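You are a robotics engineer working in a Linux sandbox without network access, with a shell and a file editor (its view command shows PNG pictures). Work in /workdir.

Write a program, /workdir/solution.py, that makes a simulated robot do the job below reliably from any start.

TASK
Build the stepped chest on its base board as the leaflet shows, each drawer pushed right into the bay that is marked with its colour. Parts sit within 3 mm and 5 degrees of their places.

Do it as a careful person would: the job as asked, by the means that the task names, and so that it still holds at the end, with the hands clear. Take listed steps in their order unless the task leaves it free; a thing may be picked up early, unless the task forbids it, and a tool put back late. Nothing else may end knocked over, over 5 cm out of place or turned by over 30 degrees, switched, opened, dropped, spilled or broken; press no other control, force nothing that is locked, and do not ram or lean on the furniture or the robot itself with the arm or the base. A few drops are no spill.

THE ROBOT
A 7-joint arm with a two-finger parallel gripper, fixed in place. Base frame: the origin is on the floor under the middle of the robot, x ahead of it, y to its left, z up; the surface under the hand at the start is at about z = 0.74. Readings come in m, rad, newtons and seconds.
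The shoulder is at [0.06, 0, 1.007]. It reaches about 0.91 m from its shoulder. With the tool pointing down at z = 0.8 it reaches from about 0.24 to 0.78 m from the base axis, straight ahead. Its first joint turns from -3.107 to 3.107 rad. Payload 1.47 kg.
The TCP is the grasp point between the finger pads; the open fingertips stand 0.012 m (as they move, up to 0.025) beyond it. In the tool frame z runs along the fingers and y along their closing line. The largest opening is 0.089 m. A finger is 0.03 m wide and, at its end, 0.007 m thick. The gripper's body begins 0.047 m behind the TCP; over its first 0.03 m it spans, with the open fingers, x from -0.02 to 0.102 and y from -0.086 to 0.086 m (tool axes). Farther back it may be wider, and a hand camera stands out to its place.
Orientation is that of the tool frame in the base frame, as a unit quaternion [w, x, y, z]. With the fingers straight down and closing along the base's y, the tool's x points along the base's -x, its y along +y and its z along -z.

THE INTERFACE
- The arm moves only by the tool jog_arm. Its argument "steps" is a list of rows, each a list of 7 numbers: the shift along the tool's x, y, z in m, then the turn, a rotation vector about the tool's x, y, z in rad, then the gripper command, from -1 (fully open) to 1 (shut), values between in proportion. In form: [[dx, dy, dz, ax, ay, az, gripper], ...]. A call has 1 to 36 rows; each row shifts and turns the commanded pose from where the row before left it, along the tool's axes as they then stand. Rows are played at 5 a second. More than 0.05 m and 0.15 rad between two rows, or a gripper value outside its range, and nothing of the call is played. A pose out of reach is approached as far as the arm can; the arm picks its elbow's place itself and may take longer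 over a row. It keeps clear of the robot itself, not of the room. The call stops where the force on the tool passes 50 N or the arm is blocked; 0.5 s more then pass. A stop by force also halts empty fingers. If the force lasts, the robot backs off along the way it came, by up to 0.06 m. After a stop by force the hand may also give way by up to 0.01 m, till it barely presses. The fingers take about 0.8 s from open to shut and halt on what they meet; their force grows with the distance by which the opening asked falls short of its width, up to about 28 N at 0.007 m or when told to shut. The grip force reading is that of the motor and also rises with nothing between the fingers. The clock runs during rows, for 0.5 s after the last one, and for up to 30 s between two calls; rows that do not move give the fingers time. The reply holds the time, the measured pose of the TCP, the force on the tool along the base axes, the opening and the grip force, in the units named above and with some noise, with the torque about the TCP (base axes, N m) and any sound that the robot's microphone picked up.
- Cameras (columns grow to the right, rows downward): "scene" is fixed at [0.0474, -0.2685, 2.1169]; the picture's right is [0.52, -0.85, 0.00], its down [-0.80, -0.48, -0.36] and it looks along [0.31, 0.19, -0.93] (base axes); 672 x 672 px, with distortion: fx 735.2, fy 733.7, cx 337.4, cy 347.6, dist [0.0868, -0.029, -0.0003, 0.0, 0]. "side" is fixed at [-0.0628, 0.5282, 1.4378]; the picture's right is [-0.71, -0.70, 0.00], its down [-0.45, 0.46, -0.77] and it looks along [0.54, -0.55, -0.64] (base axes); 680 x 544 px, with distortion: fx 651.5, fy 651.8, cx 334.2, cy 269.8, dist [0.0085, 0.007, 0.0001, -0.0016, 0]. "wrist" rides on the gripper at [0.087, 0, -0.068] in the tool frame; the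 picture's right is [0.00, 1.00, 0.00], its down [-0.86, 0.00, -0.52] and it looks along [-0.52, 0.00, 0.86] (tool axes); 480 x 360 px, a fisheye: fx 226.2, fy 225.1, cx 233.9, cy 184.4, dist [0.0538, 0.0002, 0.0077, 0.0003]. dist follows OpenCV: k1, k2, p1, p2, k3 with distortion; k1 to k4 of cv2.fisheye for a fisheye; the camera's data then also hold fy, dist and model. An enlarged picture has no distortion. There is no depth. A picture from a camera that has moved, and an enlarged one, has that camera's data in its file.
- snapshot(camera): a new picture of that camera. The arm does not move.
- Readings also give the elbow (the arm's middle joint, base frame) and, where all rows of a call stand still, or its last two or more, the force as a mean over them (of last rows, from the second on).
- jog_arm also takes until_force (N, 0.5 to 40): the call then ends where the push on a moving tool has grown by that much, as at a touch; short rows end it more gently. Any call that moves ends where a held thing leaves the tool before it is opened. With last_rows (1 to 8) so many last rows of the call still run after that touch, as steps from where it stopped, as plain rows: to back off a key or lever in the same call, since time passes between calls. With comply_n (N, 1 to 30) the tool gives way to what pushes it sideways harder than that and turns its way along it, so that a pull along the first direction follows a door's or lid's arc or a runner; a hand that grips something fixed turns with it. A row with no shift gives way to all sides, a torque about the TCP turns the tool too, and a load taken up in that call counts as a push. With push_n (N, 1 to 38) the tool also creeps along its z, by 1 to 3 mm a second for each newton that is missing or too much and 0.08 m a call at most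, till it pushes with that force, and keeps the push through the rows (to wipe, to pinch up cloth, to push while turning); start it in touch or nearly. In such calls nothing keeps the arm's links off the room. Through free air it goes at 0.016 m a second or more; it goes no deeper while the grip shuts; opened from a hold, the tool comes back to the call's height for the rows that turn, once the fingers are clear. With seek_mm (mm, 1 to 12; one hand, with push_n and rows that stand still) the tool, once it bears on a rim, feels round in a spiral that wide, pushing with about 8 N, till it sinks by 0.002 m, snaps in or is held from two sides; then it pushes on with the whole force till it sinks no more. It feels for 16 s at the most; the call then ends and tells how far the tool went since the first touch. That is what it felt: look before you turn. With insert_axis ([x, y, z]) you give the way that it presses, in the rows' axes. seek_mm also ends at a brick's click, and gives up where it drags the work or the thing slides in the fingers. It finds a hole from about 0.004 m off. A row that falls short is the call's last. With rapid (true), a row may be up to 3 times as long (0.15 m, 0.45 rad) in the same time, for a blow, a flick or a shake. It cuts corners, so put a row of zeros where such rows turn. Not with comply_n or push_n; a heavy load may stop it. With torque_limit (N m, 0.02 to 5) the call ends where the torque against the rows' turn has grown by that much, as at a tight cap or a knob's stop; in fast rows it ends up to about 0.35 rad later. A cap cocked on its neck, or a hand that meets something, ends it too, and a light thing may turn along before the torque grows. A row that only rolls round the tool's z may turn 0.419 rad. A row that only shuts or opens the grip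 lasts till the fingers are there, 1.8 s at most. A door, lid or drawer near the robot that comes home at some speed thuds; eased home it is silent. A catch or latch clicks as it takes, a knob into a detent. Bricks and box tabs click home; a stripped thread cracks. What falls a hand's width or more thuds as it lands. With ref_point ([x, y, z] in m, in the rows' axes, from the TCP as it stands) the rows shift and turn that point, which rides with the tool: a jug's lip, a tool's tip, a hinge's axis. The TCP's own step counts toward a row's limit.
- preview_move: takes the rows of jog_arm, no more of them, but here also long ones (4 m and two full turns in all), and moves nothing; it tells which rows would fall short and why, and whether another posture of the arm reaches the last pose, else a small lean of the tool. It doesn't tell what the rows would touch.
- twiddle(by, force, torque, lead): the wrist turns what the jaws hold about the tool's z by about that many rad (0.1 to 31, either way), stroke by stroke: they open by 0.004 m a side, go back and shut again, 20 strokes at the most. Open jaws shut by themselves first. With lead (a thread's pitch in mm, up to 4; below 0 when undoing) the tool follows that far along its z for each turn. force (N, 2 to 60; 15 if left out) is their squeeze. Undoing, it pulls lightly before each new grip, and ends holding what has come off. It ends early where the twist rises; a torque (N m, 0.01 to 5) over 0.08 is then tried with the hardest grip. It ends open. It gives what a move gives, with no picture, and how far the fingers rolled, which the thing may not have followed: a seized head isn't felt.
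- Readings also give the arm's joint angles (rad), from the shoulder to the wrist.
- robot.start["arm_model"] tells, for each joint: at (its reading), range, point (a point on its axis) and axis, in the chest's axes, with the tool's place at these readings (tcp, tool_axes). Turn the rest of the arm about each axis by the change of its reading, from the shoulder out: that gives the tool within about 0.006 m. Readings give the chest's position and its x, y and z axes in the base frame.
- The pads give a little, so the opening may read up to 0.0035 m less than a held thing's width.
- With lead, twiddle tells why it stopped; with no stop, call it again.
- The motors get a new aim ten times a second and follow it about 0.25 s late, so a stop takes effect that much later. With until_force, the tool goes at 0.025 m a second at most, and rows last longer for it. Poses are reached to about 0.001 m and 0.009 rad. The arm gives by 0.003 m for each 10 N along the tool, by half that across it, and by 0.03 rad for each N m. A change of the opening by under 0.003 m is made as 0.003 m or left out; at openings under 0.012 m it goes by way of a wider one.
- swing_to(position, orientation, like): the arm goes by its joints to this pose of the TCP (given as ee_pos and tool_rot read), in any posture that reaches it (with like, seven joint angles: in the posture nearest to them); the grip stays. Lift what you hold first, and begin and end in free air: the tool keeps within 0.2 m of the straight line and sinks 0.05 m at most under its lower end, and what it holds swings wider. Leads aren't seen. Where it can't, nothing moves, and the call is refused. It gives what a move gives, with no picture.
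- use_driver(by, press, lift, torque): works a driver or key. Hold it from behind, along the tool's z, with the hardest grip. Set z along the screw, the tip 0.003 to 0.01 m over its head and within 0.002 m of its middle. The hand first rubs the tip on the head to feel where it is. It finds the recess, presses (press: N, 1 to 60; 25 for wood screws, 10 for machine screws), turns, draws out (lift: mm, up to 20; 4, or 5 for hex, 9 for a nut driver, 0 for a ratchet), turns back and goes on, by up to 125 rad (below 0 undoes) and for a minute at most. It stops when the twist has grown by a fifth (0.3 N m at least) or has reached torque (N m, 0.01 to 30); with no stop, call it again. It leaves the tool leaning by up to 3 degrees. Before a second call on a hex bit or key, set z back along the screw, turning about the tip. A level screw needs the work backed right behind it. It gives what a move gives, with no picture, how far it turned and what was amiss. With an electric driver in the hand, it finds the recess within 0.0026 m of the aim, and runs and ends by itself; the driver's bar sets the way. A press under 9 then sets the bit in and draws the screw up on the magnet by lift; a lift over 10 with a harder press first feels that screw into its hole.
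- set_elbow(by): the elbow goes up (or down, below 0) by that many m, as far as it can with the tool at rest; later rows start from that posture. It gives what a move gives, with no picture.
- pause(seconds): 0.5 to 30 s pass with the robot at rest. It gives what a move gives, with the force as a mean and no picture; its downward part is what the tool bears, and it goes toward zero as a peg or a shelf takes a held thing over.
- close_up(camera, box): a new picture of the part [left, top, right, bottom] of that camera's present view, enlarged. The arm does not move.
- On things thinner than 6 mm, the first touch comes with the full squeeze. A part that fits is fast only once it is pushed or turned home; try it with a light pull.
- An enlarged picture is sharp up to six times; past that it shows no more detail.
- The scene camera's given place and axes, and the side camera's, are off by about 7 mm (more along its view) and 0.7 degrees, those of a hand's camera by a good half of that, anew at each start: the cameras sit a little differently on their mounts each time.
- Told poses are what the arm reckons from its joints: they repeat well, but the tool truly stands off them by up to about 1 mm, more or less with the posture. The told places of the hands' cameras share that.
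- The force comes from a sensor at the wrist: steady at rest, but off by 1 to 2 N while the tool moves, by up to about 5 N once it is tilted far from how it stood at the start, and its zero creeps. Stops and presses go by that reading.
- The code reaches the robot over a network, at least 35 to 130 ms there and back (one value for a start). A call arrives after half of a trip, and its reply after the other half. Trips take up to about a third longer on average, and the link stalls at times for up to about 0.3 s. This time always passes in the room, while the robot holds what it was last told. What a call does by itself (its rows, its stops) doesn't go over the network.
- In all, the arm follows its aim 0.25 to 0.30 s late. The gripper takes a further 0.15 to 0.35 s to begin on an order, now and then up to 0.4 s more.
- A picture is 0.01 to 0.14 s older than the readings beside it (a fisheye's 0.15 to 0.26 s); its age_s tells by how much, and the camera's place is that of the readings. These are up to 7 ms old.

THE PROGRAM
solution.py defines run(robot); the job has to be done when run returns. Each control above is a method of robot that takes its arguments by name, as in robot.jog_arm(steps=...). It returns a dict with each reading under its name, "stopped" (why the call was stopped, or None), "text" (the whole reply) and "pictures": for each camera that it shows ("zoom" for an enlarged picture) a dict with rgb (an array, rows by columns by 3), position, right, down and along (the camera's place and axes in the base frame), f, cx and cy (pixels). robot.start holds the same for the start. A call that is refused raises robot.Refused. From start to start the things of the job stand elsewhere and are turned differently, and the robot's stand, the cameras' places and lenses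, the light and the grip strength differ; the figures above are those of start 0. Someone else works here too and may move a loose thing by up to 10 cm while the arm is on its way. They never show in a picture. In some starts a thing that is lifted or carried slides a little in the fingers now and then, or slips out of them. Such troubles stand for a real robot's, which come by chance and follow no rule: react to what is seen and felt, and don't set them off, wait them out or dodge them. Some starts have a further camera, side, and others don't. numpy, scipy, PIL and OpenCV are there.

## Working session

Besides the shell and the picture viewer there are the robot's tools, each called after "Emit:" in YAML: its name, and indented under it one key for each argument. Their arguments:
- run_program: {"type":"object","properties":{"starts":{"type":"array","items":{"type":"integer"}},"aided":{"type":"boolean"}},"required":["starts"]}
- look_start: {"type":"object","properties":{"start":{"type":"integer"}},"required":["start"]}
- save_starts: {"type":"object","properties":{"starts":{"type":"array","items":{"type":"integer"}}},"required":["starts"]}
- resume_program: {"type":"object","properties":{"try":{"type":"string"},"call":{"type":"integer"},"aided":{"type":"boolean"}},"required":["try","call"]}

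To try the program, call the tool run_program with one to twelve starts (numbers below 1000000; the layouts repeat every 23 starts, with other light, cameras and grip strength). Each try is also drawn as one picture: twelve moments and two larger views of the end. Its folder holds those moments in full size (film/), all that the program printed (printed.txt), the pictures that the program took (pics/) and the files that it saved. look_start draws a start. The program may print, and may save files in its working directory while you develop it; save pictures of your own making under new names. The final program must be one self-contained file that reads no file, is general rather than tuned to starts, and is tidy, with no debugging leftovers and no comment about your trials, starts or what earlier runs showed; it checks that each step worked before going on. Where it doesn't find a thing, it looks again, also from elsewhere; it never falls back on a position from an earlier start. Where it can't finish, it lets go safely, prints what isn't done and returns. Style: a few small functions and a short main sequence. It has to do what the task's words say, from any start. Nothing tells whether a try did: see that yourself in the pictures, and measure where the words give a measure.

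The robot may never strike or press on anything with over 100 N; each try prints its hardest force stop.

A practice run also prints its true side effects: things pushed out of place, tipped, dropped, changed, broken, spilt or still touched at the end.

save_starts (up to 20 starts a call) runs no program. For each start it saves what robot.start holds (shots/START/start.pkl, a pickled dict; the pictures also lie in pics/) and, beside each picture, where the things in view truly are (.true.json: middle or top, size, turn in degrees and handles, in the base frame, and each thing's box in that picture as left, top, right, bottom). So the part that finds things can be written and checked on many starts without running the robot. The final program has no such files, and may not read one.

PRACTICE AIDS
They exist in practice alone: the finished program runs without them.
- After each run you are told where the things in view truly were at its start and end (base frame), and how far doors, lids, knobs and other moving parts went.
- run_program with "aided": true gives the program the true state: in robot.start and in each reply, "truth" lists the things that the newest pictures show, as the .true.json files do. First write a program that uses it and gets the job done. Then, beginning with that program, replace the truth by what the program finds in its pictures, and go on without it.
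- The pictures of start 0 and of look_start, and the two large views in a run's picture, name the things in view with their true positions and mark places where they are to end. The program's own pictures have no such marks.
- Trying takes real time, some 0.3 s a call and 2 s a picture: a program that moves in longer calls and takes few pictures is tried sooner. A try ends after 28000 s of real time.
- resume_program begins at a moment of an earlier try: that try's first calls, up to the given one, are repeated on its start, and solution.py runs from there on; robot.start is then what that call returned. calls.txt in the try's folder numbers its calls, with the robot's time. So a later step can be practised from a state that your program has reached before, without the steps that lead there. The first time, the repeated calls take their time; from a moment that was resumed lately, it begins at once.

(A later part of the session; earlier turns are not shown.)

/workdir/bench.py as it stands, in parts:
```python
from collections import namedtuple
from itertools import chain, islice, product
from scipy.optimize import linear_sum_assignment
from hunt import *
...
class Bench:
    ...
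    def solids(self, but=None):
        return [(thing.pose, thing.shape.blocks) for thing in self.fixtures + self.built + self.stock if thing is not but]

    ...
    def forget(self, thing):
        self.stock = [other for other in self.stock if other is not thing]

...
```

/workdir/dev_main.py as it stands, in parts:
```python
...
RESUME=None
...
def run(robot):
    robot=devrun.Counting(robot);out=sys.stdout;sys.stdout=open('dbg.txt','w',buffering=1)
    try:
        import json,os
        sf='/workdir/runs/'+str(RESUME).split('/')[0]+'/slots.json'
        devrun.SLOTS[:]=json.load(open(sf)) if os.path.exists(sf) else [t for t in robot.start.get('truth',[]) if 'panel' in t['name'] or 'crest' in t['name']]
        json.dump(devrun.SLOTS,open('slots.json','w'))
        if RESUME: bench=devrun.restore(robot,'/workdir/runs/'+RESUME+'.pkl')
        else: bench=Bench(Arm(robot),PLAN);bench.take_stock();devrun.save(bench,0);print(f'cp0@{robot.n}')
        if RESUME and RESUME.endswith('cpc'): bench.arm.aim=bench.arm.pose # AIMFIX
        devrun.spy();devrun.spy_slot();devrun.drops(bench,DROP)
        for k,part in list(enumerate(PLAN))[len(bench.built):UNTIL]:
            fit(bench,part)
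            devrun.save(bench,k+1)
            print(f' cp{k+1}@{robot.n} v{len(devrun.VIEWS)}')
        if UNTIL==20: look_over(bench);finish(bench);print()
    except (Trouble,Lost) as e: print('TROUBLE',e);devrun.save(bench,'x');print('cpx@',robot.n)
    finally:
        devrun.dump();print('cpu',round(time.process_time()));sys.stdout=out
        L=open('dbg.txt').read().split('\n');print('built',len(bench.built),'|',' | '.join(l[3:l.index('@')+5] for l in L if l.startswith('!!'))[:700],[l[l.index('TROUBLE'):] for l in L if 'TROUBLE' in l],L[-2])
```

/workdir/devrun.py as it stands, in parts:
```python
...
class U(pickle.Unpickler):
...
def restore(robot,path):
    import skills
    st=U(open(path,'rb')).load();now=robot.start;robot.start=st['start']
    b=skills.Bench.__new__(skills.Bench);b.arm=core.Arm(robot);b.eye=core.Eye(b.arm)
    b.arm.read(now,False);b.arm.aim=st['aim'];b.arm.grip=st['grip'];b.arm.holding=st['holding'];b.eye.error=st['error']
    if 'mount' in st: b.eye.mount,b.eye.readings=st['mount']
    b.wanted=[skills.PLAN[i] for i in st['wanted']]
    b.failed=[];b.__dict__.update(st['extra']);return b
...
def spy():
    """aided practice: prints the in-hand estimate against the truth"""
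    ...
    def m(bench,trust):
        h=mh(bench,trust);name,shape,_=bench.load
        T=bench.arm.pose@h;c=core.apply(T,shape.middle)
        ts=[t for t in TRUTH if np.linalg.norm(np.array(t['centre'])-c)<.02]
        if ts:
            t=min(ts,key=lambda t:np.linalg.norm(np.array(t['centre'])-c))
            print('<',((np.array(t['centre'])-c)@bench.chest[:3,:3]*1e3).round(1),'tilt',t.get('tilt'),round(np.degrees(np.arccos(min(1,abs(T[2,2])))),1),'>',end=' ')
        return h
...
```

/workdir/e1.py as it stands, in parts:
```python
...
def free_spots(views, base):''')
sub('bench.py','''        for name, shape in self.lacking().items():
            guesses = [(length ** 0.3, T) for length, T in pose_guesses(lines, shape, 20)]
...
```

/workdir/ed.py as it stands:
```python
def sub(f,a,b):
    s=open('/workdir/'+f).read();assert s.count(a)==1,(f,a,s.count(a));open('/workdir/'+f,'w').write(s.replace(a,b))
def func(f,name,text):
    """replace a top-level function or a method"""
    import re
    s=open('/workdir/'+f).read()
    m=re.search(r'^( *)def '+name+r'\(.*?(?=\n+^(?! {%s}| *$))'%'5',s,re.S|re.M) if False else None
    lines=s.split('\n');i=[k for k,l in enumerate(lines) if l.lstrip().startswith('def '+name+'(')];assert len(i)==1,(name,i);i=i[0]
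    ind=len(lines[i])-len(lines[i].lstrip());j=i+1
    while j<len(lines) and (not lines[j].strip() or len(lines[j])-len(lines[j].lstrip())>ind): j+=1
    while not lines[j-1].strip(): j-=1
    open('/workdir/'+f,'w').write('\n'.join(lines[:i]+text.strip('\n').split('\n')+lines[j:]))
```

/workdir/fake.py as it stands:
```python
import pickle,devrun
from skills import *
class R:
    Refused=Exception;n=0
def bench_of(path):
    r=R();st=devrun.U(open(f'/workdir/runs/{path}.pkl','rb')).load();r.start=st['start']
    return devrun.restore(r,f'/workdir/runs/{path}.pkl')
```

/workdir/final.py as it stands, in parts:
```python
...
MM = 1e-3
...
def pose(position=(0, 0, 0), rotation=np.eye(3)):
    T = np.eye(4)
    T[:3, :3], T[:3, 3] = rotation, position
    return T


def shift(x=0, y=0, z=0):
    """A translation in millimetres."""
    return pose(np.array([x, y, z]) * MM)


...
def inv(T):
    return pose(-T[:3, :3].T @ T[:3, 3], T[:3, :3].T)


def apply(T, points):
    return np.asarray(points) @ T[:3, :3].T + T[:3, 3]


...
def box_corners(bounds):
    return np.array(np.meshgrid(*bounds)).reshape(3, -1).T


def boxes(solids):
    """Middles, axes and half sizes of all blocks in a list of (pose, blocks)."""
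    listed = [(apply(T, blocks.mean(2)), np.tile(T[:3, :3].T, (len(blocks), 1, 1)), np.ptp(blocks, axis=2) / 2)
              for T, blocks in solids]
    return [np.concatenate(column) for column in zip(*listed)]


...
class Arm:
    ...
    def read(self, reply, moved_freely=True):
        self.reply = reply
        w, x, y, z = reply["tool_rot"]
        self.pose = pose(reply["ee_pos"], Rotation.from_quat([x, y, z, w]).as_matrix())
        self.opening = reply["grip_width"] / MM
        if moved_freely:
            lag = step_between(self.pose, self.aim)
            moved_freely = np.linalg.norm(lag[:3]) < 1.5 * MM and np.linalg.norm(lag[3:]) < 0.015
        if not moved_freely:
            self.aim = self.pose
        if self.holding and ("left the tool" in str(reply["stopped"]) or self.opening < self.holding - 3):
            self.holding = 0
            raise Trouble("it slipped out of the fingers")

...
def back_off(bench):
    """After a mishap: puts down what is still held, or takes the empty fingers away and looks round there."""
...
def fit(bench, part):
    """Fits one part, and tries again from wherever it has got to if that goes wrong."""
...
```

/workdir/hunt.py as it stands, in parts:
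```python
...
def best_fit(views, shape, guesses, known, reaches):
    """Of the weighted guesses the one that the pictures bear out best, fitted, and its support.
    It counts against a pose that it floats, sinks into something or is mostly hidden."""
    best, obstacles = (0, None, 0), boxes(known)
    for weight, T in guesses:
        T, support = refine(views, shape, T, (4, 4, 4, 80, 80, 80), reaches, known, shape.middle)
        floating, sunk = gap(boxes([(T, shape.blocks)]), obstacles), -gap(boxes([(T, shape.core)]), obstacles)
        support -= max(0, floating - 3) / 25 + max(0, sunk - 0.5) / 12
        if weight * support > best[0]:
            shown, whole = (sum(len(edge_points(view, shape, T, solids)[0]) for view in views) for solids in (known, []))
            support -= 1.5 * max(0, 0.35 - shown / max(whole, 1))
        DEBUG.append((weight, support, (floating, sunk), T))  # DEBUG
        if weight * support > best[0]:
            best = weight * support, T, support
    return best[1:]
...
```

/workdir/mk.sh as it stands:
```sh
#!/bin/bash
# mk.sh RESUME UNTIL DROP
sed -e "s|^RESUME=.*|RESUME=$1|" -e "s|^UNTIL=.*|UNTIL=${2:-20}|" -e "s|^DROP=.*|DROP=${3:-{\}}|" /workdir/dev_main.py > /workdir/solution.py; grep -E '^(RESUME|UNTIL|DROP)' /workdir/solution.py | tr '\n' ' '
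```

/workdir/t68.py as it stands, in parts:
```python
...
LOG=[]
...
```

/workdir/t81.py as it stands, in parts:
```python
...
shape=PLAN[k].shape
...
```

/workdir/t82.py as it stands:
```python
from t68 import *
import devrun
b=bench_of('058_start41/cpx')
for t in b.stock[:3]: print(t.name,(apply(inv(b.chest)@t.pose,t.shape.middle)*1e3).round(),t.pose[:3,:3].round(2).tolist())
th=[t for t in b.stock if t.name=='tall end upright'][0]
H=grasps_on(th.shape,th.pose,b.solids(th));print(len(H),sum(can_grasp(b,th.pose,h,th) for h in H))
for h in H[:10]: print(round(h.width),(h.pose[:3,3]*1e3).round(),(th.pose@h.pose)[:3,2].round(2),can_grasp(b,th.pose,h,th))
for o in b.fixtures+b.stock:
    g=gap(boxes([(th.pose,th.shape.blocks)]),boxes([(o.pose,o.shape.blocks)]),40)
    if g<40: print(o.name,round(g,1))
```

```bash
cd /workdir && python3 - <<'EOF'
from ed import *
sub('hunt.py','''    best, obstacles = (0, None, 0), boxes(known)
''','''    best, obstacles, tenon = (0, None, 0), boxes(known), max(7.5, -shape.corners[:, Z].min() / MM)
''')
sub('hunt.py','max(0, sunk - 0.5) / 12','max(0, sunk - 0.5, -floating - tenon - 0.5) / 12')
sub('bench.py','from itertools import chain, islice, product\n','from itertools import chain, islice\n')
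EOF
OMP_NUM_THREADS=1 python3 t81.py 058_start40 cp19 13 19; cat > t84.py <<'EOF'
from t68 import *
import devrun
b=bench_of('058_start41/cpx');b.find=lambda name:[t for t in b.stock if t.name==name];b.arm.robot.n=0
part=b.wanted[0];print(part.name)
for _ in range(7):
    t=time.process_time()
    try: part.fit(b,part,b.chest@shift(*part.place))
    except Done: print('ok');break
    except Restaged: pass
    except Lost as e: print('LOST',e);break
    th=b.stock[0];print(LOG,(apply(inv(b.chest)@th.pose,th.shape.middle)*1e3).round(),th.pose[2,:3].round(2),time.process_time()-t)
EOF
OMP_NUM_THREADS=1 python3 t84.py; cat build.py
```

```text
116 lines
[(array([  8., 119.]), 56)] 12 1.3247833279999996
0.50 0.93 [ -0.9 -11.6] [  9. 118.  -3.] [0. 0. 1.] [36, 36, 36, 34, 40] 32.6
0.50 0.93 [ -0.6 -11.9] [  9. 118.  -3.] [ 0. -0.  1.] [36, 36, 36, 34, 40] 33.5
0.50 0.79 [ -1.6 -10.6] [  9. 117.  -4.] [-0.  0. -1.] [34, 34, 33, 30, 37] 20.7
0.50 0.75 [ -1.7 -10.4] [  9. 117.  -4.] [ 0. -0. -1.] [35, 34, 33, 29, 36] 20.6
0.50 0.53 [ -3.  -10.3] [  9. 119.  10.] [-1.  -0.1  0.2] [17, 26, 20, 14, 35] 6.7
0.40 0.62 [-7.2  0.9] [36.  3. 81.] [-0.  -0.6 -0.8] [25, 27, 22, 14, 45] 4.7
tall end upright
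['d'] [-164.   65.   18.] [-0.9  0.2  0.4] 6.41350412
['d', 'd'] [-192.   77.   18.] [-0.9  0.2  0.4] 6.2298915809999995
['d', 'd', 'd'] [-164.   65.   18.] [-0.9  0.2  0.4] 6.6183213750000025
['d', 'd', 'd', 'd'] [-192.   77.   18.] [-0.9  0.2  0.4] 6.6413398400000005
['d', 'd', 'd', 'd', 'd'] [-164.   65.   18.] [-0.9  0.2  0.4] 6.736070643999998
['d', 'd', 'd', 'd', 'd', 'd'] [-192.   77.   18.] [-0.9  0.2  0.4] 6.648422490999998
['d', 'd', 'd', 'd', 'd', 'd', 'd'] [-164.   65.   18.] [-0.9  0.2  0.4] 6.541157396000003
"""concatenates the modules into final.py"""
import re
head,body=[],[]
for m in 'core vision hunt bench handling skills'.split():
    for l in open(f'/workdir/{m}.py').read().split('\n'):
        if l.endswith('# DEBUG') or re.match(r'from \w+ import \*',l): continue
        (head if re.match(r'(from|import) |"""Builds',l) else body).append(l)
doc=head.pop(0)
std=sorted(l for l in head if l.split()[1] in('collections','contextlib','itertools'))
rest=sorted((l for l in head if l not in std),key=lambda l:(l.startswith('from'),l))
t='\n'.join([doc,*std,'',*rest,*body]).rstrip()+'\n'
t=re.sub(r'\n{4,}','\n\n\n',t)
open('/workdir/final.py','w').write(t);compile(t,'final','exec');print(len(t.split('\n')),'lines')
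```

```bash
cd /workdir && OMP_NUM_THREADS=1 python3 t82.py; cat > plot.py <<'EOF'
from t68 import *
import cv2
def plot(b,extra=(),centre=(0,50),scale=1.2,f='/tmp/m.png'):
    im=np.full((620,1000,3),255,np.uint8)
    def px(p):
        q=apply(inv(b.chest),p)*1e3
        return np.int32(np.c_[500+(q[:,0]-centre[0])*scale,310-(q[:,1]-centre[1])*scale])
    for (T,blocks),c in [(s,(90,90,90)) for s in b.solids()[1:]]+[(s,(0,0,255)) for s in extra]:
        for bl in blocks: cv2.polylines(im,[cv2.convexHull(px(apply(T,box_corners(bl))))],True,c,1)
    for p in px(np.array(b.spots)): cv2.circle(im,tuple(p.tolist()),2,(0,160,0),-1)
    cv2.imwrite(f,im)
if __name__=='__main__':
    b=bench_of(sys.argv[1]);th=b.stock[0];plot(b,[(th.pose,th.shape.blocks)])
EOF
python3 plot.py 058_start41/cpx
```

```text
tall end upright [-192.   77.   18.] [[0.39, 0.1, 0.91], [0.14, 0.97, -0.17], [-0.91, 0.2, 0.37]]
tall inner upright [-165.  184.   61.] [[0.22, 0.98, 0.02], [-0.97, 0.22, -0.09], [-0.09, -0.0, 1.0]]
middle bay drawer [394.  -2.   0.] [[-0.11, 0.99, -0.0], [-0.99, -0.11, -0.0], [-0.0, 0.0, 1.0]]
0 0
table -0.9
underlay 27.1
holder 10.0
holder 21.1
tall end upright -8.8
tall inner upright 1.6
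shelf board 6.6
shelf board 2.9
short upright -0.0
```

View /tmp/m.png

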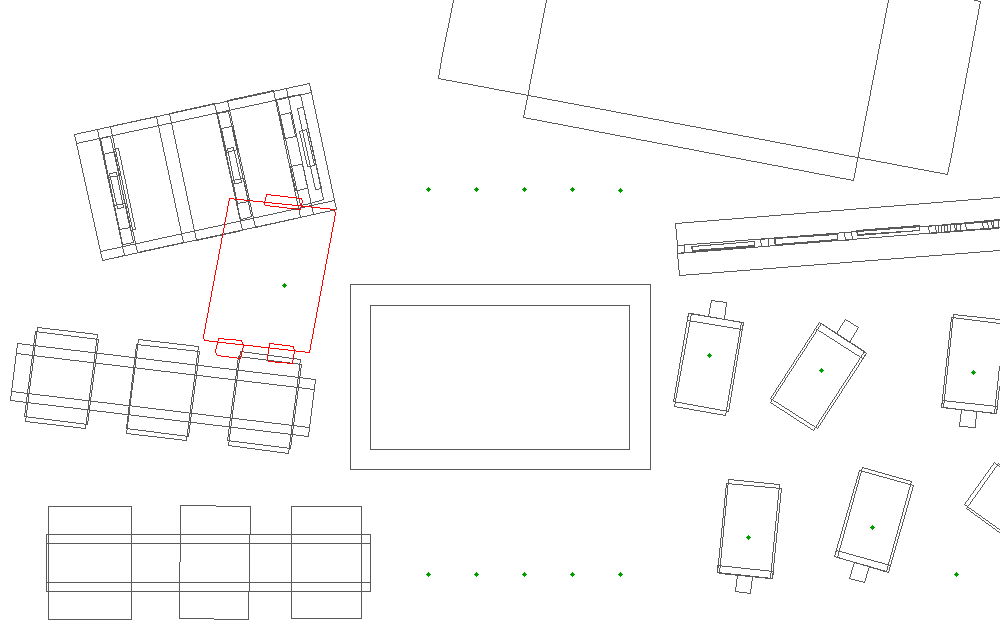

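```bash
cd /workdir && cat devrun.py; tail -c 1500 runs/058_start43/dbg.txt; echo; echo ----; tail -c 1200 runs/058_start41/dbg.txt; ls runs/058_start43
```

```text
"""development hooks: logs every fit with its pictures"""
import sys,pickle,copy,traceback,time
sys.path.insert(0,'/workdir')
import numpy as np
import core,vision
np.set_printoptions(suppress=True,precision=1,linewidth=200)
TRUTH=[];LOG=[];VIEWS=[];EXTRA=[]
_refine=vision.refine
def refine(views,shape,T,*a,**k):
    o=_refine(views,shape,T,*a,**k)
    if len(views)<=2 or 'examine' in [f.name for f in traceback.extract_stack(limit=3)]:
        ids=[]
        for v in views:
            if not hasattr(v,'nr'): v.nr=len(VIEWS);VIEWS.append(bare(v))
            ids.append(v.nr)
        LOG.append(dict(who=sys._getframe(1).f_code.co_name,ids=ids,shape=shape,T0=T,T=o[0],sup=o[1],a=a,k=k))
    return o
vision.refine=refine
def bare(v):
    w=copy.copy(v);w.smooth=None;w.eye=copy.copy(v.eye);w.eye.arm=None;w.eye.lens=None;return w
def dump():
    P(open('log.pkl','wb')).dump((LOG,VIEWS,EXTRA))
def load(run):
    import glob,cv2
    L,V,X=U(open(glob.glob(f'/workdir/runs/{run}/log.pkl')[0],'rb')).load()
    for v in V+[v for x in X or [] for v in x[2]]: v.smooth=cv2.GaussianBlur(np.sqrt(v.rgb.astype(np.float32)),(0,0),0.7)
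    return L,V,X
class Counting:
    def __init__(s,robot,n=0):
        global CALLS;CALLS=open('trace.txt','w');s.__dict__.update(r=robot,n=n,start=robot.start,Refused=robot.Refused)
    def __getattr__(s,k):
        f=getattr(s.r,k)
        def g(*a,**kw):
            s.n+=1;r=f(*a,**kw)
            if r.get('truth'): TRUTH[:]=r['truth']
            if 'ee_pos' in r and k!='close_up':
                who=[x.name for x in traceback.extract_stack()[-7:-1] if x.name not in('<genexpr>','move','go','g')][-3:]
                CALLS.write(f"{s.n} {k} {'/'.join(who)} p{(np.array(r['ee_pos'])*1e3).round(1)} q{' '.join(f'{x:.2f}' for x in r['joint angles'])} w{r['grip_width']*1e3:.1f} F{np.round(r['force'],1)} {r['stopped'] or ''} {r.get('sound','') or ''}\n");CALLS.flush()
            elif k=='preview_move' and 'fall short' in r['text']: CALLS.write(f"{s.n} {r['text'][:200]}\n")
            return r
        return g
def shapes():
    v=vision
    return [v.BASE,*v.UPRIGHTS.values(),*v.PANELS.values(),v.CREST,v.NARROW_TOP,v.WIDE_TOP,v.SHELF,v.DRAWER,v.UPRIGHT_RACK,v.PANEL_RACK,v.TABLE,v.LEAFLET,v.UNDERLAY,v.TOP_RAILS,v.SHELF_RAILS]
class P(pickle.Pickler):
    def persistent_id(s,o):
        for i,x in enumerate(shapes()):
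            if o is x: return i
class U(pickle.Unpickler):
    def persistent_load(s,i): return shapes()[i]
def save(bench,tag):
    import skills
    a=bench.arm
    st=dict(mount=(bench.eye.mount,bench.eye.readings),error=bench.eye.error,grip=a.grip,aim=a.aim,holding=a.holding,wanted=[skills.PLAN.index(p) for p in bench.wanted],start=dict(a.robot.start),
        extra={k:v for k,v in bench.__dict__.items() if k not in('arm','eye','wanted')})
    st['start']['pictures']={'wrist':st['start']['pictures']['wrist']}
    P(open(f'cp{tag}.pkl','wb')).dump(st)
def restore(robot,path):
    import skills
    st=U(open(path,'rb')).load();now=robot.start;robot.start=st['start']
    b=skills.Bench.__new__(skills.Bench);b.arm=core.Arm(robot);b.eye=core.Eye(b.arm)
    b.arm.read(now,False);b.arm.aim=st['aim'];b.arm.grip=st['grip'];b.arm.holding=st['holding'];b.eye.error=st['error']
    if 'mount' in st: b.eye.mount,b.eye.readings=st['mount']
    b.wanted=[skills.PLAN[i] for i in st['wanted']]
    b.failed=[];b.__dict__.update(st['extra']);return b
def drops(bench,table):
    """practice only: opens the fingers part of the way through a carry; table = {part index: share} or a probability"""
    import handling
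    rng=np.random.default_rng(int(abs(bench.chest[0,3])*1e7))
    if not isinstance(table,dict): table={k:rng.uniform(0,1) for k in range(20) if rng.uniform()<table}
    arm=bench.arm;go=arm.go
    def dropping(*path,**kw):
        k=len(bench.built)
        if sys._getframe(1).f_code.co_name=='carry' and k in table:
            go(*path[:1+int(table.pop(k)*(len(path)-1))],rest=0)
            arm.set_opening(arm.opening+10);arm.set_opening(0)
            raise core.Trouble('DROPPED')
        return go(*path,**kw)
    arm.go=dropping

def spy():
    """aided practice: prints the in-hand estimate against the truth"""
    import handling
    mh=handling.measure_held
    def m(bench,trust):
        h=mh(bench,trust);name,shape,_=bench.load
        T=bench.arm.pose@h;c=core.apply(T,shape.middle)
        ts=[t for t in TRUTH if np.linalg.norm(np.array(t['centre'])-c)<.02]
        if ts:
            t=min(ts,key=lambda t:np.linalg.norm(np.array(t['centre'])-c))
            print('<',((np.array(t['centre'])-c)@bench.chest[:3,:3]*1e3).round(1),'tilt',t.get('tilt'),round(np.degrees(np.arccos(min(1,abs(T[2,2])))),1),'>',end=' ')
        return h
    handling.measure_held=m

def spy_slot():
    """aided practice: at the mouth, where the held part truly is against the nearest true slot, and what is believed"""
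    import handling
    lu,mg=handling.line_up,handling.measure_guides;slots=[]
    def guides(bench,gs,point):
        D=mg(bench,gs,point)
        if gs and gs[0].name=='slot': print('\n    G',(D[:3,3]@bench.chest[:3,:3]*1e3).round(1),end=' ')
        return D
    def line(bench,stand,mouth,lead,way):
        h=lu(bench,stand,mouth,lead,way);name,shape,_=bench.load
        T=bench.arm.pose@h;c=core.apply(T,shape.middle)
        ts=[t for t in TRUTH if t['name']==name]
        if ts and SLOTS:
            t=ts[0];s=min(SLOTS,key=lambda s:np.linalg.norm((np.array(s['centre'])-c)[:2]))
            d=np.array(t['centre'])-s['centre']
            if np.linalg.norm(d[:2])<.02:
                R=core.turn(z=np.radians(s['yaw']))[:3,:3]
                print('SLOT',(d@R*1e3).round(0),'aim',((core.apply(mouth,lead)-s['centre'])@R*1e3).round(1)[:2],end=' ')
        return h
    handling.line_up,handling.measure_guides=line,guides
SLOTS=[]
0 0.19 0.26 0.09 [299.  80.  54.] [0.05, -0.03, 1.0] hunt61 0.33 hunt62 0.00 hunt63 0.38 hunt64 0.45 hunt65 0.60 exam 0.48 0.46 0.49 0.47 0.42 0.30 [-38.  28.  82.] [0.18, 0.09, 0.98] hunt66 0.79 exam 0.53 0.54 0.52 0.54 0.35 0.50 [-40.   1.  83.] [-0.13, 0.11, -0.99] hunt67 0.42 hunt68 0.64 exam 0.61 0.62 0.61 0.63 0.41 0.57 [-97.   7.  80.] [0.11, -0.11, -0.99] 
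  restage w4 lean 0.11 0.12 to [299.  77.  49.] [-0.  0. -1.] @1762 tall back 0.63 w5.2 
!! tall back panel: the fingers did not close on it @1768 w9.2 [-86.  -7. 159.] hunt69 0.55 hunt70 0.59 hunt71 0.33 hunt72 0.39 hunt73 0.60 exam 0.44 0.45 0.44 0.44 0.40 0.53 [-38.   0.  77.] [-0.08, -0.04, 1.0] hunt74 0.43 hunt75 0.42 hunt76 0.40 hunt77 0.50 exam 0.20 0.21 0.20 0.20 0.24 0.09 [299.  80.  54.] [0.05, -0.02, 1.0] hunt78 0.50 hunt79 0.59 hunt80 0.60 exam 0.26 0.26 0.25 0.26 0.25 0.23 [-248.   87.   40.] [0.11, 0.81, 0.57] hunt81 0.47 hunt82 0.52 hunt83 0.41 exam 0.22 0.20 0.20 0.22 0.28 0.11 [299.  80.  53.] [0.05, -0.02, 1.0] hunt84 0.54 hunt85 0.47 hunt86 0.46 hunt87 0.43 hunt88 0.70 exam 0.30 0.38 0.30 0.38 0.30 0.30 [-46. 231. -10.] [0.05, -1.0, 0.03] hunt89 0.58 hunt90 0.56 hunt91 0.43 hunt92 0.40 hunt93 0.57 exam 0.20 0.20 0.19 0.19 0.27 0.11 [299.  80.  54.] [0.05, -0.02, 1.0] hunt94 0.56 hunt95 0.50 hunt96 0.57 hunt97 0.58 hunt98 0.37 hunt99 0.41 exam 0.20 0.20 0.20 0.20 0.23 0.10 [299.  80.  52.] [0.05, -0.02, 1.0] hunt100 0.40 hunt101 0.42 TROUBLE the tall back panel could not be found
cpx@ 2371
cpu 743

----
wide t 0.86 1.00 narrow 0.87 0.99 narrow 0.86 0.84 shelf  0.91 0.91 shelf  0.91 0.96 shelf  0.91 1.00   rack 0.95 0.95 0.80 0.91  rack 0.66 0.75 0.51 0.58  lacks [] spots 21
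cp0@46
tall end  0.90 c16h0 
!! tall end upright: DROPPED @58 w0.0 [-208.   45.  167.] gone tall inner upright exam 0.35 0.34 0.47 0.40 0.42 0.27 [-171.  182.   62.] [-0.01, 0.01, -1.0] hunt1 0.90 exam 0.76 0.30 0.24 0.60 0.76 0.77 [-193.   77.   17.] [-0.91, 0.2, 0.37] hunt1 0.90 exam 0.85 0.64 0.48 0.42 0.85 0.78 [-165.  184.   61.] [-0.09, -0.0, 1.0] exam 0.22 0.29 0.22 0.24 0.27 0.27 [-269.  159.   57.] [0.01, -0.0, -1.0] hunt2 0.90 exam 0.80 0.36 0.24 0.56 0.80 0.80 [-192.   77.   18.] [-0.91, 0.2, 0.37] TROUBLE it lies where the hand cannot get at it
cpx@ 166
cpu 67
calls.txt
cp0.pkl
cp1.pkl
cp2.pkl
cp3.pkl
cp4.pkl
cpx.pkl
dbg.txt
film
film.png
log.pkl
pics
printed.txt
slots.json
solution.py
trace.txt
```

```bash
cd /workdir && grep -n -E 'drag|cp4|DROPPED' runs/058_start43/dbg.txt | cut -c1-600 | head; grep -n drag runs/058_start43/trace.txt | head -4 | cut -c1-200; echo; grep -n -E 'drag' runs/058_start42/dbg.txt | cut -c1-300 | head; grep -n drag runs/058_start42/trace.txt | head -3 | cut -c1-200;  grep -n -E 'drag' runs/058_start40/dbg.txt | cut -c1-300 | head; grep -n drag runs/058_start40/trace.txt | head -3 | cut -c1-200
```

```text
5:!! tall inner upright: DROPPED @78 w0.0 [-59.  72. 189.] hunt1 0.88 exam 0.89 0.37 0.38 0.74 0.89 0.89 [-131.  178.  -11.] [1.0, 0.0, -0.01] flat 0.88 
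9:short upr 0.90 c24h20 held 0.85 held 0.86 ok 0.85 1.7  cp4@246 v50
11:!! tall back panel: DROPPED @260 w0.0 [-17.  69. 218.] hunt2 0.81 exam 0.93 0.72 0.92 0.71 0.76 0.85 [-16. 112.  12.] [0.01, -0.96, 0.27] 
12:  drag [ -46. -111.    0.] 
213:294 swing_to drag/travel/swing p[ 609.5   16.9 1069.9] q0.03 0.26 -0.00 1.42 0.00 1.46 -1.02 w88.4 F[ 0.3 -0.3  0.4]  
214:295 jog_arm drag/travel/dropping p[616.4  17.6 920.6] q0.03 0.33 0.00 1.75 -0.00 1.06 -1.02 w0.0 F[ 0.5 -0.6  0.2]  
215:296 jog_arm drag/travel/dropping p[619.8  16.9 824.7] q0.03 0.47 0.01 1.84 -0.00 0.83 -1.02 w0.0 F[ 0.3 -0.4  0. ]  
216:297 jog_arm take/restage/drag p[620.7  16.9 796.1] q0.02 0.52 0.01 1.85 -0.01 0.77 -1.02 w0.0 F[ 0.6 -0.4  0.2] stopped in row 13: the force on the tool changed by as much as was asked; the comman

14:  drag [  0. 120.   0.] 
16:  drag [42. 42.  0.] 
18:  drag [23. 55.  0.] 
20:  drag [21. 21.  0.] 
240:334 swing_to drag/travel/swing p[ 575.6 -130.4 1069.7] q-0.34 0.19 0.11 1.52 -0.02 1.44 -1.28 w88.8 F[-0.2  0.  -0.2]  
241:335 jog_arm drag/travel/dropping p[ 576.5 -131.9  920.9] q-0.34 0.25 0.10 1.86 -0.03 1.03 -1.27 w0.0 F[ 0.4 -0.5 -0.2]  
242:336 jog_arm drag/travel/dropping p[ 574.5 -130.3  813.6] q-0.29 0.40 0.04 1.98 -0.03 0.76 -1.28 w0.0 F[ 0.  -0.1 -0.1]  
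21:  drag [-85. -85.   0.] 
23:  drag [-85. -85.   0.] 
25:  drag [-85. -85.   0.] 
46:  drag [  -0. -120.    0.] 
439:613 swing_to drag/travel/swing p[ 485.5  -86.7 1070.1] q-0.21 -0.15 0.01 1.91 0.00 1.38 -0.20 w88.7 F[0.8 0.6 0.7]  
440:614 jog_arm drag/travel/dropping p[484.7 -85.5 919.7] q-0.20 -0.06 0.00 2.25 0.00 0.95 -0.20 w0.0 F[0.3 0.4 1.4]  
441:615 jog_arm drag/travel/dropping p[484.8 -85.4 850. ] q-0.20 0.06 0.00 2.34 0.00 0.74 -0.20 w0.0 F[0.2 0.5 1. ]  
```

```bash
cd /workdir && python3 - <<'EOF'
from ed import *
sub('dev_main.py',"""        if RESUME: bench=devrun.restore(robot,'/workdir/runs/'+RESUME+'.pkl')
""","""        if RESUME: bench=devrun.restore(robot,'/workdir/runs/'+RESUME.rstrip('!')+'.pkl')
""")
sub('dev_main.py',"""        devrun.spy();""","""        if RESUME and RESUME.endswith('!'):
            a=bench.arm;a.aim=a.pose;a.holding=0;bench.forget([t for t in bench.stock if t.name==bench.wanted[0].name][0]);back_off(bench)
        devrun.spy();""")
EOF
./mk.sh "'058_start43/cp4!'" 5; grep -n -B1 -A3 'narrow top board: DROPPED' runs/058_start40/dbg.txt | cut -c1-300; sed -n 8,22p runs/058_start42/dbg.txt | cut -c1-260
```

```text
RESUME='058_start43/cp4!' UNTIL=5 DROP={} 19-narrow to 1.00 c19h80 
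20:!! narrow top board: DROPPED @579 w0.0 [ 77.  63. 127.] hunt5 0.83 exam 0.88 0.89 0.68 0.69 0.89 0.88 [102. -16.  22.] [-0.9, -0.0, 0.44] 
21-  drag [-85. -85.   0.] 
22-!! narrow top board: it had to be drawn into the open @618 w0.0 [ 190. -112.   69.] hunt6 0.92 exam 0.93 0.93 0.69 0.70 0.93 0.81 [102. -17.  22.] [-0.89, 0.01, -0.46] 
23-  drag [-85. -85.   0.] 
tall back 0.79 c23h60 
!! tall back panel: DROPPED @195 w0.0 [ 94.  79. 221.] hunt2 0.84 exam 0.81 0.85 0.81 0.85 0.82 0.83 [119.  68.  -2.] [-0.19, -0.97, -0.13] 
  restage w52 lean 0.44 1.03 to [283.  92.  49.] [-0. -0. -1.] @228 tall back 0.79 c20h60 held 0.88 
    G [0. 0. 0.] held 0.86 exam 0.80 0.79 0.79 0.80 0.46 0.79 [282.  92.  49.] [0.0, -0.0, -1.0] flat 0.67 tall back 0.73 c23h60 held 0.83 SLID 0.98 g2.0 [ 1.9  0.1  4.2 -0.1  0.2  1.4] held 0.94 ok 0.83 2.3  cp5@287 v58
medium ba 0.82 c19h0 
!! medium back panel: DROPPED @300 w0.0 [ 18.  72. 118.] hunt3 0.78 exam 0.87 0.90 0.87 0.90 0.74 0.87 [ 14. 111.  -1.] [0.0, -0.92, -0.38] 
  drag [  0. 120.   0.] 
!! medium back panel: it had to be drawn into the open @339 w0.0 [-119.  110.   35.] hunt4 0.44 hunt5 0.78 exam 0.81 0.78 0.81 0.78 0.79 0.81 [ 10. 111.  -4.] [-0.01, -0.95, 0.31] 
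  drag [42. 42.  0.] 
!! medium back panel: it had to be drawn into the open @393 w0.0 [-46. 165.  42.] hunt6 0.81 exam 0.81 0.83 0.81 0.83 0.80 0.81 [  6. 112. -10.] [0.0, -0.99, -0.14] 
  drag [23. 55.  0.] 
!! medium back panel: it had to be drawn into the open @432 w0.0 [-39. 132.  41.] hunt7 0.97 exam 0.93 0.80 0.93 0.80 0.93 0.94 [-10. 119. -16.] [-0.01, -1.0, -0.01] flat 0.96 
  drag [21. 21.  0.] 
!! medium back panel: it had to be drawn into the open @471 w0.0 [-43. 154.  38.] hunt8 0.99 exam 0.90 0.75 0.90 0.76 0.90 0.90 [-19. 129. -16.] [0.02, -1.0, 0.0] flat 0.94 
  restage w52 lean 0.01 0.01 to [-300.  -50.  -16.] [ 0. -1.  0.] @504 medium ba 0.94 c20h120 held 0.89 room -1.9 held 0.89 exam 0.89 0.83 0.89 0.84 0.87 0.90 [-301.  -51.  -15.] [0.03, -1.0, 0.0] flat 0.88 
```

Emit:
resume_program:
  try: "058_start43"
  call: 260

```text
start 43: the program ran to its end; ended at 634 s after 54 calls; force stops 0; side effects: none; picture: runs/059_start43/film.png
truly, at the start (base frame, m): tall end upright middle [0.613, 0.32, 0.819], turned -74.0 degrees; tall inner upright middle [0.641, 0.222, 0.819], turned -74.0 degrees; medium upright middle [0.6, 0.366, 0.797], turned -74.0 degrees; short upright middle [0.627, 0.272, 0.775], turned -74.0 degrees; tall back panel middle [0.592, -0.28, 0.807], turned -90.0 degrees; medium back panel middle [0.593, -0.21, 0.787], turned -90.0 degrees; short back panel middle [0.592, -0.35, 0.775], turned -90.0 degrees; wide top board middle [0.323, 0.401, 0.764], turned -82.0 degrees; narrow top board middle [0.338, 0.298, 0.764], turned -82.0 degrees; narrow top board middle [0.351, 0.206, 0.764], turned -82.0 degrees; crest strip middle [0.592, -0.42, 0.77], turned -90.0 degrees; blue chest drawer middle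 [0.492, -0.291, 0.758], turned -91.0 degrees; shelf board middle [0.453, 0.391, 0.763], turned -82.0 degrees; blue chest drawer middle [0.368, -0.168, 0.758], turned 146.0 degrees; shelf board middle [0.465, 0.307, 0.763], turned -82.0 degrees; blue chest drawer middle [0.379, -0.353, 0.758], turned -70.0 degrees
truly, at the end (base frame, m): tall end upright middle [0.516, 0.105, 0.819], turned -90.0 degrees; tall inner upright middle [0.516, 0.046, 0.819], turned -90.0 degrees; medium upright middle [0.516, -0.011, 0.797], turned -90.0 degrees; short upright middle [0.516, -0.066, 0.775], turned -90.0 degrees; tall back panel middle [0.553, 0.077, 0.821], turned -90.0 degrees; medium back panel middle [0.592, -0.21, 0.787], turned -90.0 degrees; short back panel middle [0.592, -0.35, 0.775], turned -90.0 degrees; wide top board middle [0.323, 0.401, 0.764], turned -82.0 degrees; narrow top board middle [0.338, 0.298, 0.764], turned -82.0 degrees; narrow top board middle [0.351, 0.206, 0.764], turned -82.0 degrees; crest strip middle [0.591, -0.42, 0.77], turned -90.0 degrees; blue chest drawer middle [0.492, -0.291, 0.758], turned -91.0 degrees; shelf board middle [0.453, 0.391, 0.763], turned -82.0 degrees; blue chest drawer middle [0.368, -0.168, 0.758], turned 146.0 degrees; shelf board middle [0.465, 0.307, 0.763], turned -82.0 degrees; blue chest drawer middle [0.379, -0.353, 0.758], turned -70.0 degrees
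built 5 |  [] cpu 17
```

```bash
cd /workdir; cut -c1-700 runs/059_start43/dbg.txt; grep -E '^(RESUME|UNTIL|DROP)' solution.py
```

```text
hunt0 0.97 exam 0.80 0.82 0.81 0.82 0.59 0.62 [-18.  69.  57.] [0.0, 0.01, 1.0] tall back 0.73 c10h0 held 0.86 held 0.87 ok 0.97 0.5  cp5@54 v10
cpu 17
RESUME='058_start43/cp4!'
UNTIL=5
DROP={}
```

```bash
cd /workdir && ./mk.sh "'058_start42/cp5!'" 6
```

```text
RESUME='058_start42/cp5!' UNTIL=6 DROP={} 
```

Emit:
resume_program:
  try: "058_start42"
  call: 302

```text
start 42: the program ran to its end; ended at 1520 s after 556 calls; force stops 0; side effects: none; picture: runs/060_start42/film.png
truly, at the start (base frame, m): tall end upright middle [0.692, 0.076, 0.819], turned -103.0 degrees; tall inner upright middle [0.67, -0.023, 0.819], turned -103.0 degrees; medium upright middle [0.703, 0.123, 0.797], turned -103.0 degrees; short upright middle [0.681, 0.027, 0.775], turned -103.0 degrees; tall back panel middle [0.557, -0.413, 0.807], turned -90.0 degrees; medium back panel middle [0.558, -0.343, 0.787], turned -90.0 degrees; short back panel middle [0.557, -0.483, 0.775], turned -90.0 degrees; wide top board middle [0.282, 0.29, 0.764], turned -80.0 degrees; narrow top board middle [0.3, 0.188, 0.764], turned -80.0 degrees; narrow top board middle [0.316, 0.096, 0.764], turned -80.0 degrees; crest strip middle [0.556, -0.553, 0.77], turned -90.0 degrees; blue chest drawer middle [0.453, -0.427, 0.758], turned -96.0 degrees; shelf board middle [0.552, 0.237, 0.763], turned -109.0 degrees; blue chest drawer middle [0.336, -0.348, 0.758], turned -93.0 degrees; shelf board middle [0.524, 0.156, 0.763], turned -109.0 degrees; blue chest drawer middle [0.336, -0.525, 0.758], turned 24.0 degrees
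truly, at the end (base frame, m): tall end upright middle [0.464, -0.044, 0.819], turned -90.0 degrees; tall inner upright middle [0.464, -0.103, 0.819], turned -90.0 degrees; medium upright middle [0.465, -0.16, 0.797], turned -90.0 degrees; short upright middle [0.465, -0.215, 0.775], turned -90.0 degrees; tall back panel middle [0.501, -0.072, 0.821], turned 90.0 degrees; medium back panel middle [0.575, -0.154, 0.754], turned -90.0 degrees; short back panel middle [0.556, -0.483, 0.775], turned -91.0 degrees; wide top board middle [0.282, 0.29, 0.764], turned -80.0 degrees; narrow top board middle [0.3, 0.188, 0.764], turned -80.0 degrees; narrow top board middle [0.316, 0.096, 0.764], turned -80.0 degrees; crest strip middle [0.555, -0.553, 0.77], turned -91.0 degrees; blue chest drawer middle [0.453, -0.427, 0.758], turned -96.0 degrees; shelf board middle [0.552, 0.237, 0.763], turned -109.0 degrees; blue chest drawer middle [0.336, -0.348, 0.758], turned -93.0 degrees; shelf board middle [0.524, 0.156, 0.763], turned -109.0 degrees; blue chest drawer middle [0.336, -0.525, 0.758], turned 24.0 degrees
built 5 |  ['TROUBLE it lies where the hand cannot get at it'] cpu 230
```

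```bash
cd /workdir; cut -c1-330 runs/060_start42/dbg.txt | head -30; python3 plot.py 060_start42/cpx
```

```text
hunt0 0.95 exam 0.90 0.90 0.90 0.90 0.90 0.78 [ 14. 111.  -1.] [-0.0, 0.92, 0.39] 
  shove [-12. -29.   0.] h17 left [-1.  0. -1.] hunt1 0.57 hunt2 0.92 exam 0.91 0.88 0.91 0.88 0.91 0.77 [ 34. 111.  -1.] [0.0, -0.92, -0.4] 
  shove [ 0. 56.  0.] h25 left [-0.  0. -0.] hunt3 0.87 exam 0.58 0.66 0.59 0.66 0.59 0.59 [ 32. 108.   2.] [-0.0, -0.97, 0.26] hunt4 0.88 exam 0.85 0.81 0.85 0.81 0.85 0.70 [ 32. 109.  -2.] [-0.01, -0.94, -0.35] 
  shove [-12. -29.   0.] h25 left [-1. -0. -1.] hunt5 0.92 exam 0.84 0.85 0.84 0.85 0.84 0.84 [ 34. 109.  -2.] [0.01, 0.94, -0.34] 
  shove [ 0. 56.  0.] h17 left [ 1. 38. -1.] hunt6 0.70 exam 0.62 0.60 0.62 0.60 0.62 0.61 [ 24. 110.  -4.] [0.02, -0.96, -0.29] hunt7 0.58 hunt8 0.38 hunt9 0.74 exam 0.63 0.68 0.64 0.68 0.62 0.66 [ 24. 110.  -4.] [-0.01, -0.95, -0.31] exam 0.33 0.34 0.33 0.34 0.33 0.21 [213.  93.  32.] [0.03, 0.05, -1.0] hunt10 0.77 exam -0.77 
cpx@ 556
cpu 230
```

View /tmp/m.png

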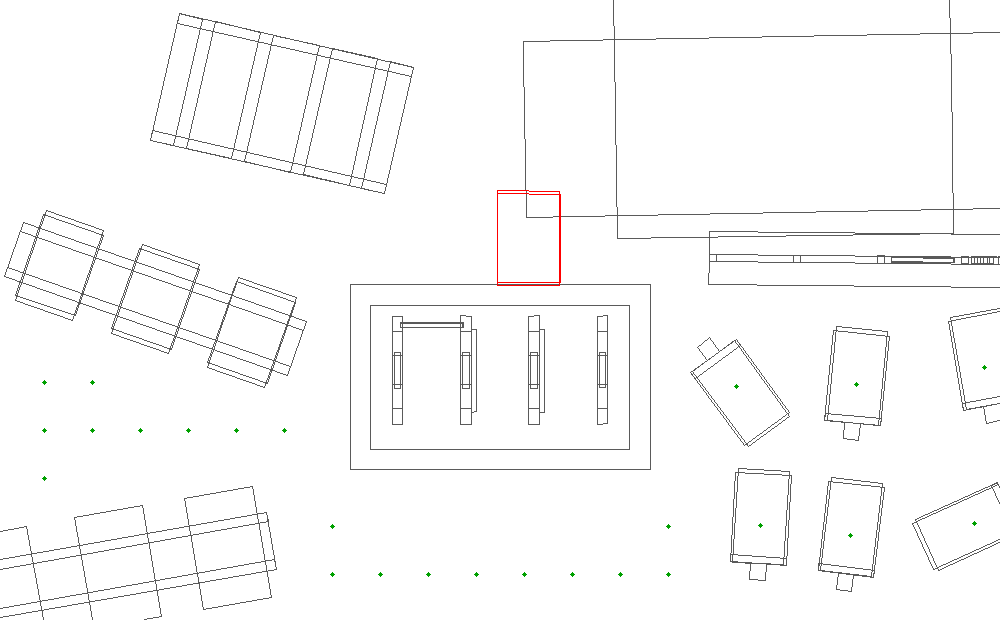

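```bash
cd /workdir && for f in $(ls -d runs/0[3-5]*_start*); do [ -f $f/dbg.txt ] && grep -H 'slipped' $f/dbg.txt | sed -e 's/runs.//' -e 's/.dbg.txt:!!//' -e 's/it slipped out of the fingers//' -e 's/exam \(-\?[0-9]\.[0-9][0-9] \)*/ex /g' | cut -c1-170; done | head -50; cat old3/handling.py | sed -n '/^def plan_drag/,/^def plan_restage/p' | head -70
```

```text
033_start10 short back panel:  @210 w0.0 [254.  85.  84.] hunt0 0.79 ex [325.  40. -16.] [0.02, -1.0, 0.01] 
033_start27 tall inner upright:  @93 w0.0 [-213.  139.  168.] hunt0 0.90 ex [-226.   68.   47.] [-0.0, 0.94, -0.35] 
033_start27 short back panel:  @592 w0.0 [385.  96.  81.] hunt3 0.70 ex [381.  96.  18.] [0.01, 0.0, 1.0] short bac 0.83 c22h0 held 0.81 SLID 0.98 [ 2.6 -0.4 -0.7 -4.7  4
033_start29 right bay drawer:  @615 w36.0 [ 195. -102.   46.] hunt1 0.98 ex [176. -67.  -0.] [-0.01, 0.01, 1.0] right bay 0.99 c10h0 held 0.93 held 0.99 push -0.2 [ 0. -0
035_start10 short back panel:  @11 w0.0 [255.  85.  84.] hunt0 0.97 ex [331.  40. -16.] [0.01, -1.0, 0.01] 
037_start47 medium upright:  @106 w0.0 [ 29.  -2. 116.] hunt0 0.73 ex [30.  0. 38.] [0.0, -0.0, 1.0] hunt1 0.73 ex [30.  0. 38.] [-0.0, -0.0, 1.0] hunt2 0.71 ex [30.  0. 
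037_start47 medium back panel:  @587 w0.0 [114. 158. 107.] hunt18 0.87 ex [110. 159.  28.] [-0.0, 0.01, 1.0] medium ba 0.63 c16h0 held 0.92 SLID 0.99 [ 1.2  0.2  1.4  1.4
037_start47 shelf board:  @856 w44.9 [-346.  -57.   39.] hunt19 0.84 ex [-345.  -12.    4.] [-0.01, 0.02, 1.0] shelf boa 0.58 c22h0 held 0.39 SLID 1.00 [  1.1  -2.4   1.4
037_start49 tall back panel:  @222 w0.0 [-55.  81. 273.] hunt1 0.94 ex [ 26. 135. -15.] [-0.04, -1.0, -0.0] 
040_start31 tall back panel:  @156 w0.0 [-47.  70. 229.] hunt1 0.80 ex [77. 99. -8.] [0.17, -0.99, 0.02] hunt2 0.73 ex [ 80.  99. -10.] [-0.18, -0.98, 0.01] hunt3 0.70 ex
040_start31 tall back panel:  @319 w42.1 [192. 120.  58.] gone medium back panel hunt4 0.75 ex [201. 177.  11.] [-0.0, -0.99, -0.17] hunt4 0.74 ex [129. 158.  33.] [-0.0,
040_start31 short back panel:  @689 w0.0 [188. 101.  84.] hunt10 0.85 ex [184.  93. -15.] [-0.01, -1.0, 0.01] flat 0.80 
040_start31 wide top board:  @1001 w58.4 [-315. -124.   47.] hunt12 0.89 ex [-320. -148.    6.] [-0.0, 0.0, 1.0] wide top  1.00 c24h0 
040_start31 left bay drawer:  @1355 w38.9 [ -56. -139.  125.] hunt14 0.97 ex [ -47. -141.    1.] [-0.0, 0.0, 1.0] flat 0.89 
040_start48 narrow top board:  @321 w47.6 [ 93. -87.  66.] hunt3 0.91 ex [ 57. -54.  23.] [0.68, -0.07, 0.73] 
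040_start48 narrow top board:  @362 w45.5 [ 93. -84.  60.] hunt4 0.93 ex [ 57. -65.  22.] [0.63, -0.22, 0.74] 
040_start48 crest strip:  @864 w0.0 [ -2. 117. 180.] hunt6 0.83 ex [  2. 104. -15.] [0.0, -1.0, -0.0] flat 0.85 
048_start39 medium upright:  @103 w0.0 [-174.  135.  164.] hunt1 0.95 ex [-155.  254.   -3.] [-0.96, 0.04, -0.26] 
048_start39 medium upright:  @226 w0.0 [ 32.   0. 125.] hunt2 0.93 ex [104.  -2.   6.] [-0.93, -0.0, -0.38] 
048_start39 short back panel:  @468 w0.0 [368. 102.  76.] hunt3 0.85 ex [377. 102.  18.] [0.02, 0.01, 1.0] short bac 0.85 carry high held 0.86 SLID 0.96 [  3.1  -0.1   0.
048_start39 short back panel:  @691 w0.0 [ 61.  81. 144.] hunt4 0.99 ex [ 30. 103. -15.] [-0.01, -1.0, 0.01] flat 0.87 
048_start39 short back panel:  @736 w44.5 [  17. -125.   73.] hunt5 0.90 ex [  35. -114.  -15.] [0.03, -1.0, 0.01] flat 0.84 
049_start39 medium back panel:  @185 w0.0 [161. 108. 119.] hunt1 0.94 ex [86. 92. -9.] [0.22, -0.97, -0.01] 
049_start39 medium back panel:  @275 w44.5 [  91. -144.   79.] hunt3 0.84 ex [  92. -156.  -16.] [0.02, -1.0, -0.0] flat 0.94 
055_start41 tall inner upright:  @78 w0.0 [-78. 110. 168.] hunt1 0.85 ex [-18. 172. -11.] [-1.0, -0.01, 0.04] flat 0.72 
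057_start41 short upright:  @179 w4.8 [85.  1. 75.] hunt2 0.94 ex [87. -2. 29.] [-0.01, 0.0, 1.0] short upr 0.87 c3h0 held 0.89 held 0.94 ok 0.90 1.2  cp4@232 v44
057_start44 medium back panel:  @248 w0.0 [146. 123. 109.] hunt2 0.84 ex [143. 122.  33.] [-0.01, 0.0, 1.0] ex [143. 122.  29.] [-0.0, 0.01, -1.0] medium ba 0.91 c16h0 
057_start45 medium back panel:  @264 w0.0 [222.  98. 115.] hunt2 0.75 ex [219.  98.  29.] [-0.0, 0.01, 1.0] medium ba 0.91 c20h0 
def plan_drag(bench, thing):
    """A pose for the shut fingertips on top of the thing, and the level move (mm) that gives it the most room."""
    _, shape, T = thing
    blocks, options = hand_blocks(0), []
    obstacles, itself = boxes(bench.solids(thing)[1:]), boxes([(T, shape.blocks)])
    for yaw, length in product(np.arange(0, 6.2, np.pi / 8), (30, 60, 90, 120)):
        move = turn(z=yaw)[:3, 0] * length
        gaps = [gap(boxes([(shift(*move * share) @ T, shape.blocks)]), obstacles, 40) for share in np.linspace(0, 1, 7)]
        middle = apply(shift(*move) @ T, shape.middle)
        astray = min(np.linalg.norm((middle - spot)[:2]) for spot in bench.spots) / MM
        if min(gaps) > min(gaps[0], 0) - 1.5:
            options.append((gaps[-1] - astray / 3 - length / 10, move))
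    for _, move in sorted(options, key=lambda option: -option[0]):
        for ahead, side in product((0.2, 0.35, 0), np.arange(0, 6.2, np.pi / 6)):
            spot = shape.middle + unit(move) @ T[:3, :3] * ahead * np.ptp(apply(T, shape.corners) @ unit(move))
            spot = apply(T, np.clip(spot, *(shape.blocks[0] + [2 * MM, -2 * MM]).T))
            tip = pose([*spot[:2], apply(T, shape.corners)[:, 2].max() + 2 * MM]) @ hand(side) @ shift(z=-tip_length(0))
            tip = tip @ shift(z=deepest(tip, blocks, itself))
            path = [(shift(*move * share) @ tip, blocks) for share in np.linspace(0, 1, 7)]
            if can_grasp(bench, np.eye(4), Grasp(tip, 0), thing) and gap(boxes(path), obstacles) > 1:
                return tip, move
    raise Lost("it lies where the hand cannot get at it")


def drag(bench, thing):
    """Draws a part into the open under the fingertips."""
    arm, (tip, move) = bench.arm, plan_drag(bench, thing)
    print("\n  drag", move.round(), end=" ")  # DEBUG
    bench.forget(thing)
    bench.failed.append(tip)
    arm.set_opening(0, wait=False)
    arm.travel(shift(z=25) @ tip)
    arm.move(shift(z=-8) @ tip, speed=3, until_force=3)
    arm.move(shift(*move) @ arm.aim, speed=6, push_n=4)
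    bench.last_seen = arm.pose[:3, 3]
    arm.glide((0, 0, 30), speed=10)
    arm.set_opening(FULL_OPENING, wait=False)


def plan_restage(bench, thing, grasps):
```

```bash
cd /workdir && sed -n 5p runs/060_start42/dbg.txt | sed -e 's/exam \(-\?[0-9]\.[0-9][0-9] \)*/ex /g' | cut -c1-1500; grep -E ' jog_arm .*shove' runs/060_start42/trace.txt | sed -e 's/ q[-0-9. ]* w/ w/' | cut -c1-170 | tail -7; ls runs/060_start42/film | head -20
```

```text
  shove [ 0. 56.  0.] h17 left [ 1. 38. -1.] hunt6 0.70 ex [ 24. 110.  -4.] [0.02, -0.96, -0.29] hunt7 0.58 hunt8 0.38 hunt9 0.74 ex [ 24. 110.  -4.] [-0.01, -0.95, -0.31] ex [213.  93.  32.] [0.03, 0.05, -1.0] hunt10 0.77 ex [216.  89. -18.] [0.01, -1.0, 0.01] hunt11 0.34 hunt12 0.51 hunt13 0.73 ex [ 24. 110.  -4.] [0.01, -0.95, -0.31] hunt14 0.50 hunt15 0.31 hunt16 0.26 hunt17 0.78 ex [221.  -8.  -2.] [-1.0, -0.07, 0.03] hunt18 0.33 hunt19 0.47 hunt20 0.47 hunt21 0.58 hunt22 0.66 ex [ 24. 110.  -3.] [0.02, -0.95, 0.3] TROUBLE it lies where the hand cannot get at it
157 jog_arm shove/press/glide p[ 583.2 -139.6  790.6] w0.0 F[ 0.4  0.1 -0.3]  
158 jog_arm take/restage/shove p[ 583.8 -135.8  820.8] w0.0 F[ 0.4  0.  -0.5]  
191 jog_arm shove/travel/dropping p[ 570.6 -210.   919.9] w0.0 F[ 0.5 -0.3 -0.1]  
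192 jog_arm shove/travel/dropping p[ 572.7 -211.3  807. ] w0.0 F[ 0.7 -0.2 -0.3]  
193 jog_arm take/restage/shove p[ 572.9 -211.6  782.4] w0.0 F[ 0.7 -0.3 -0.2]  
194 jog_arm shove/press/glide p[ 573.  -192.9  782.9] w0.0 F[ 0.5 -0.2 -0.4] stopped in row 7: the force on the tool changed by as much as was asked; the commanded pose n
195 jog_arm take/restage/shove p[ 573.1 -196.8  812. ] w0.0 F[ 0.5  0.1 -0.4]  
00_0s.png
01_43s.png
02_108s.png
03_156s.png
04_223s.png
05_349s.png
06_484s.png
07_766s.png
08_905s.png
09_1067s.png
10_1315s.png
11_1520s.png
```

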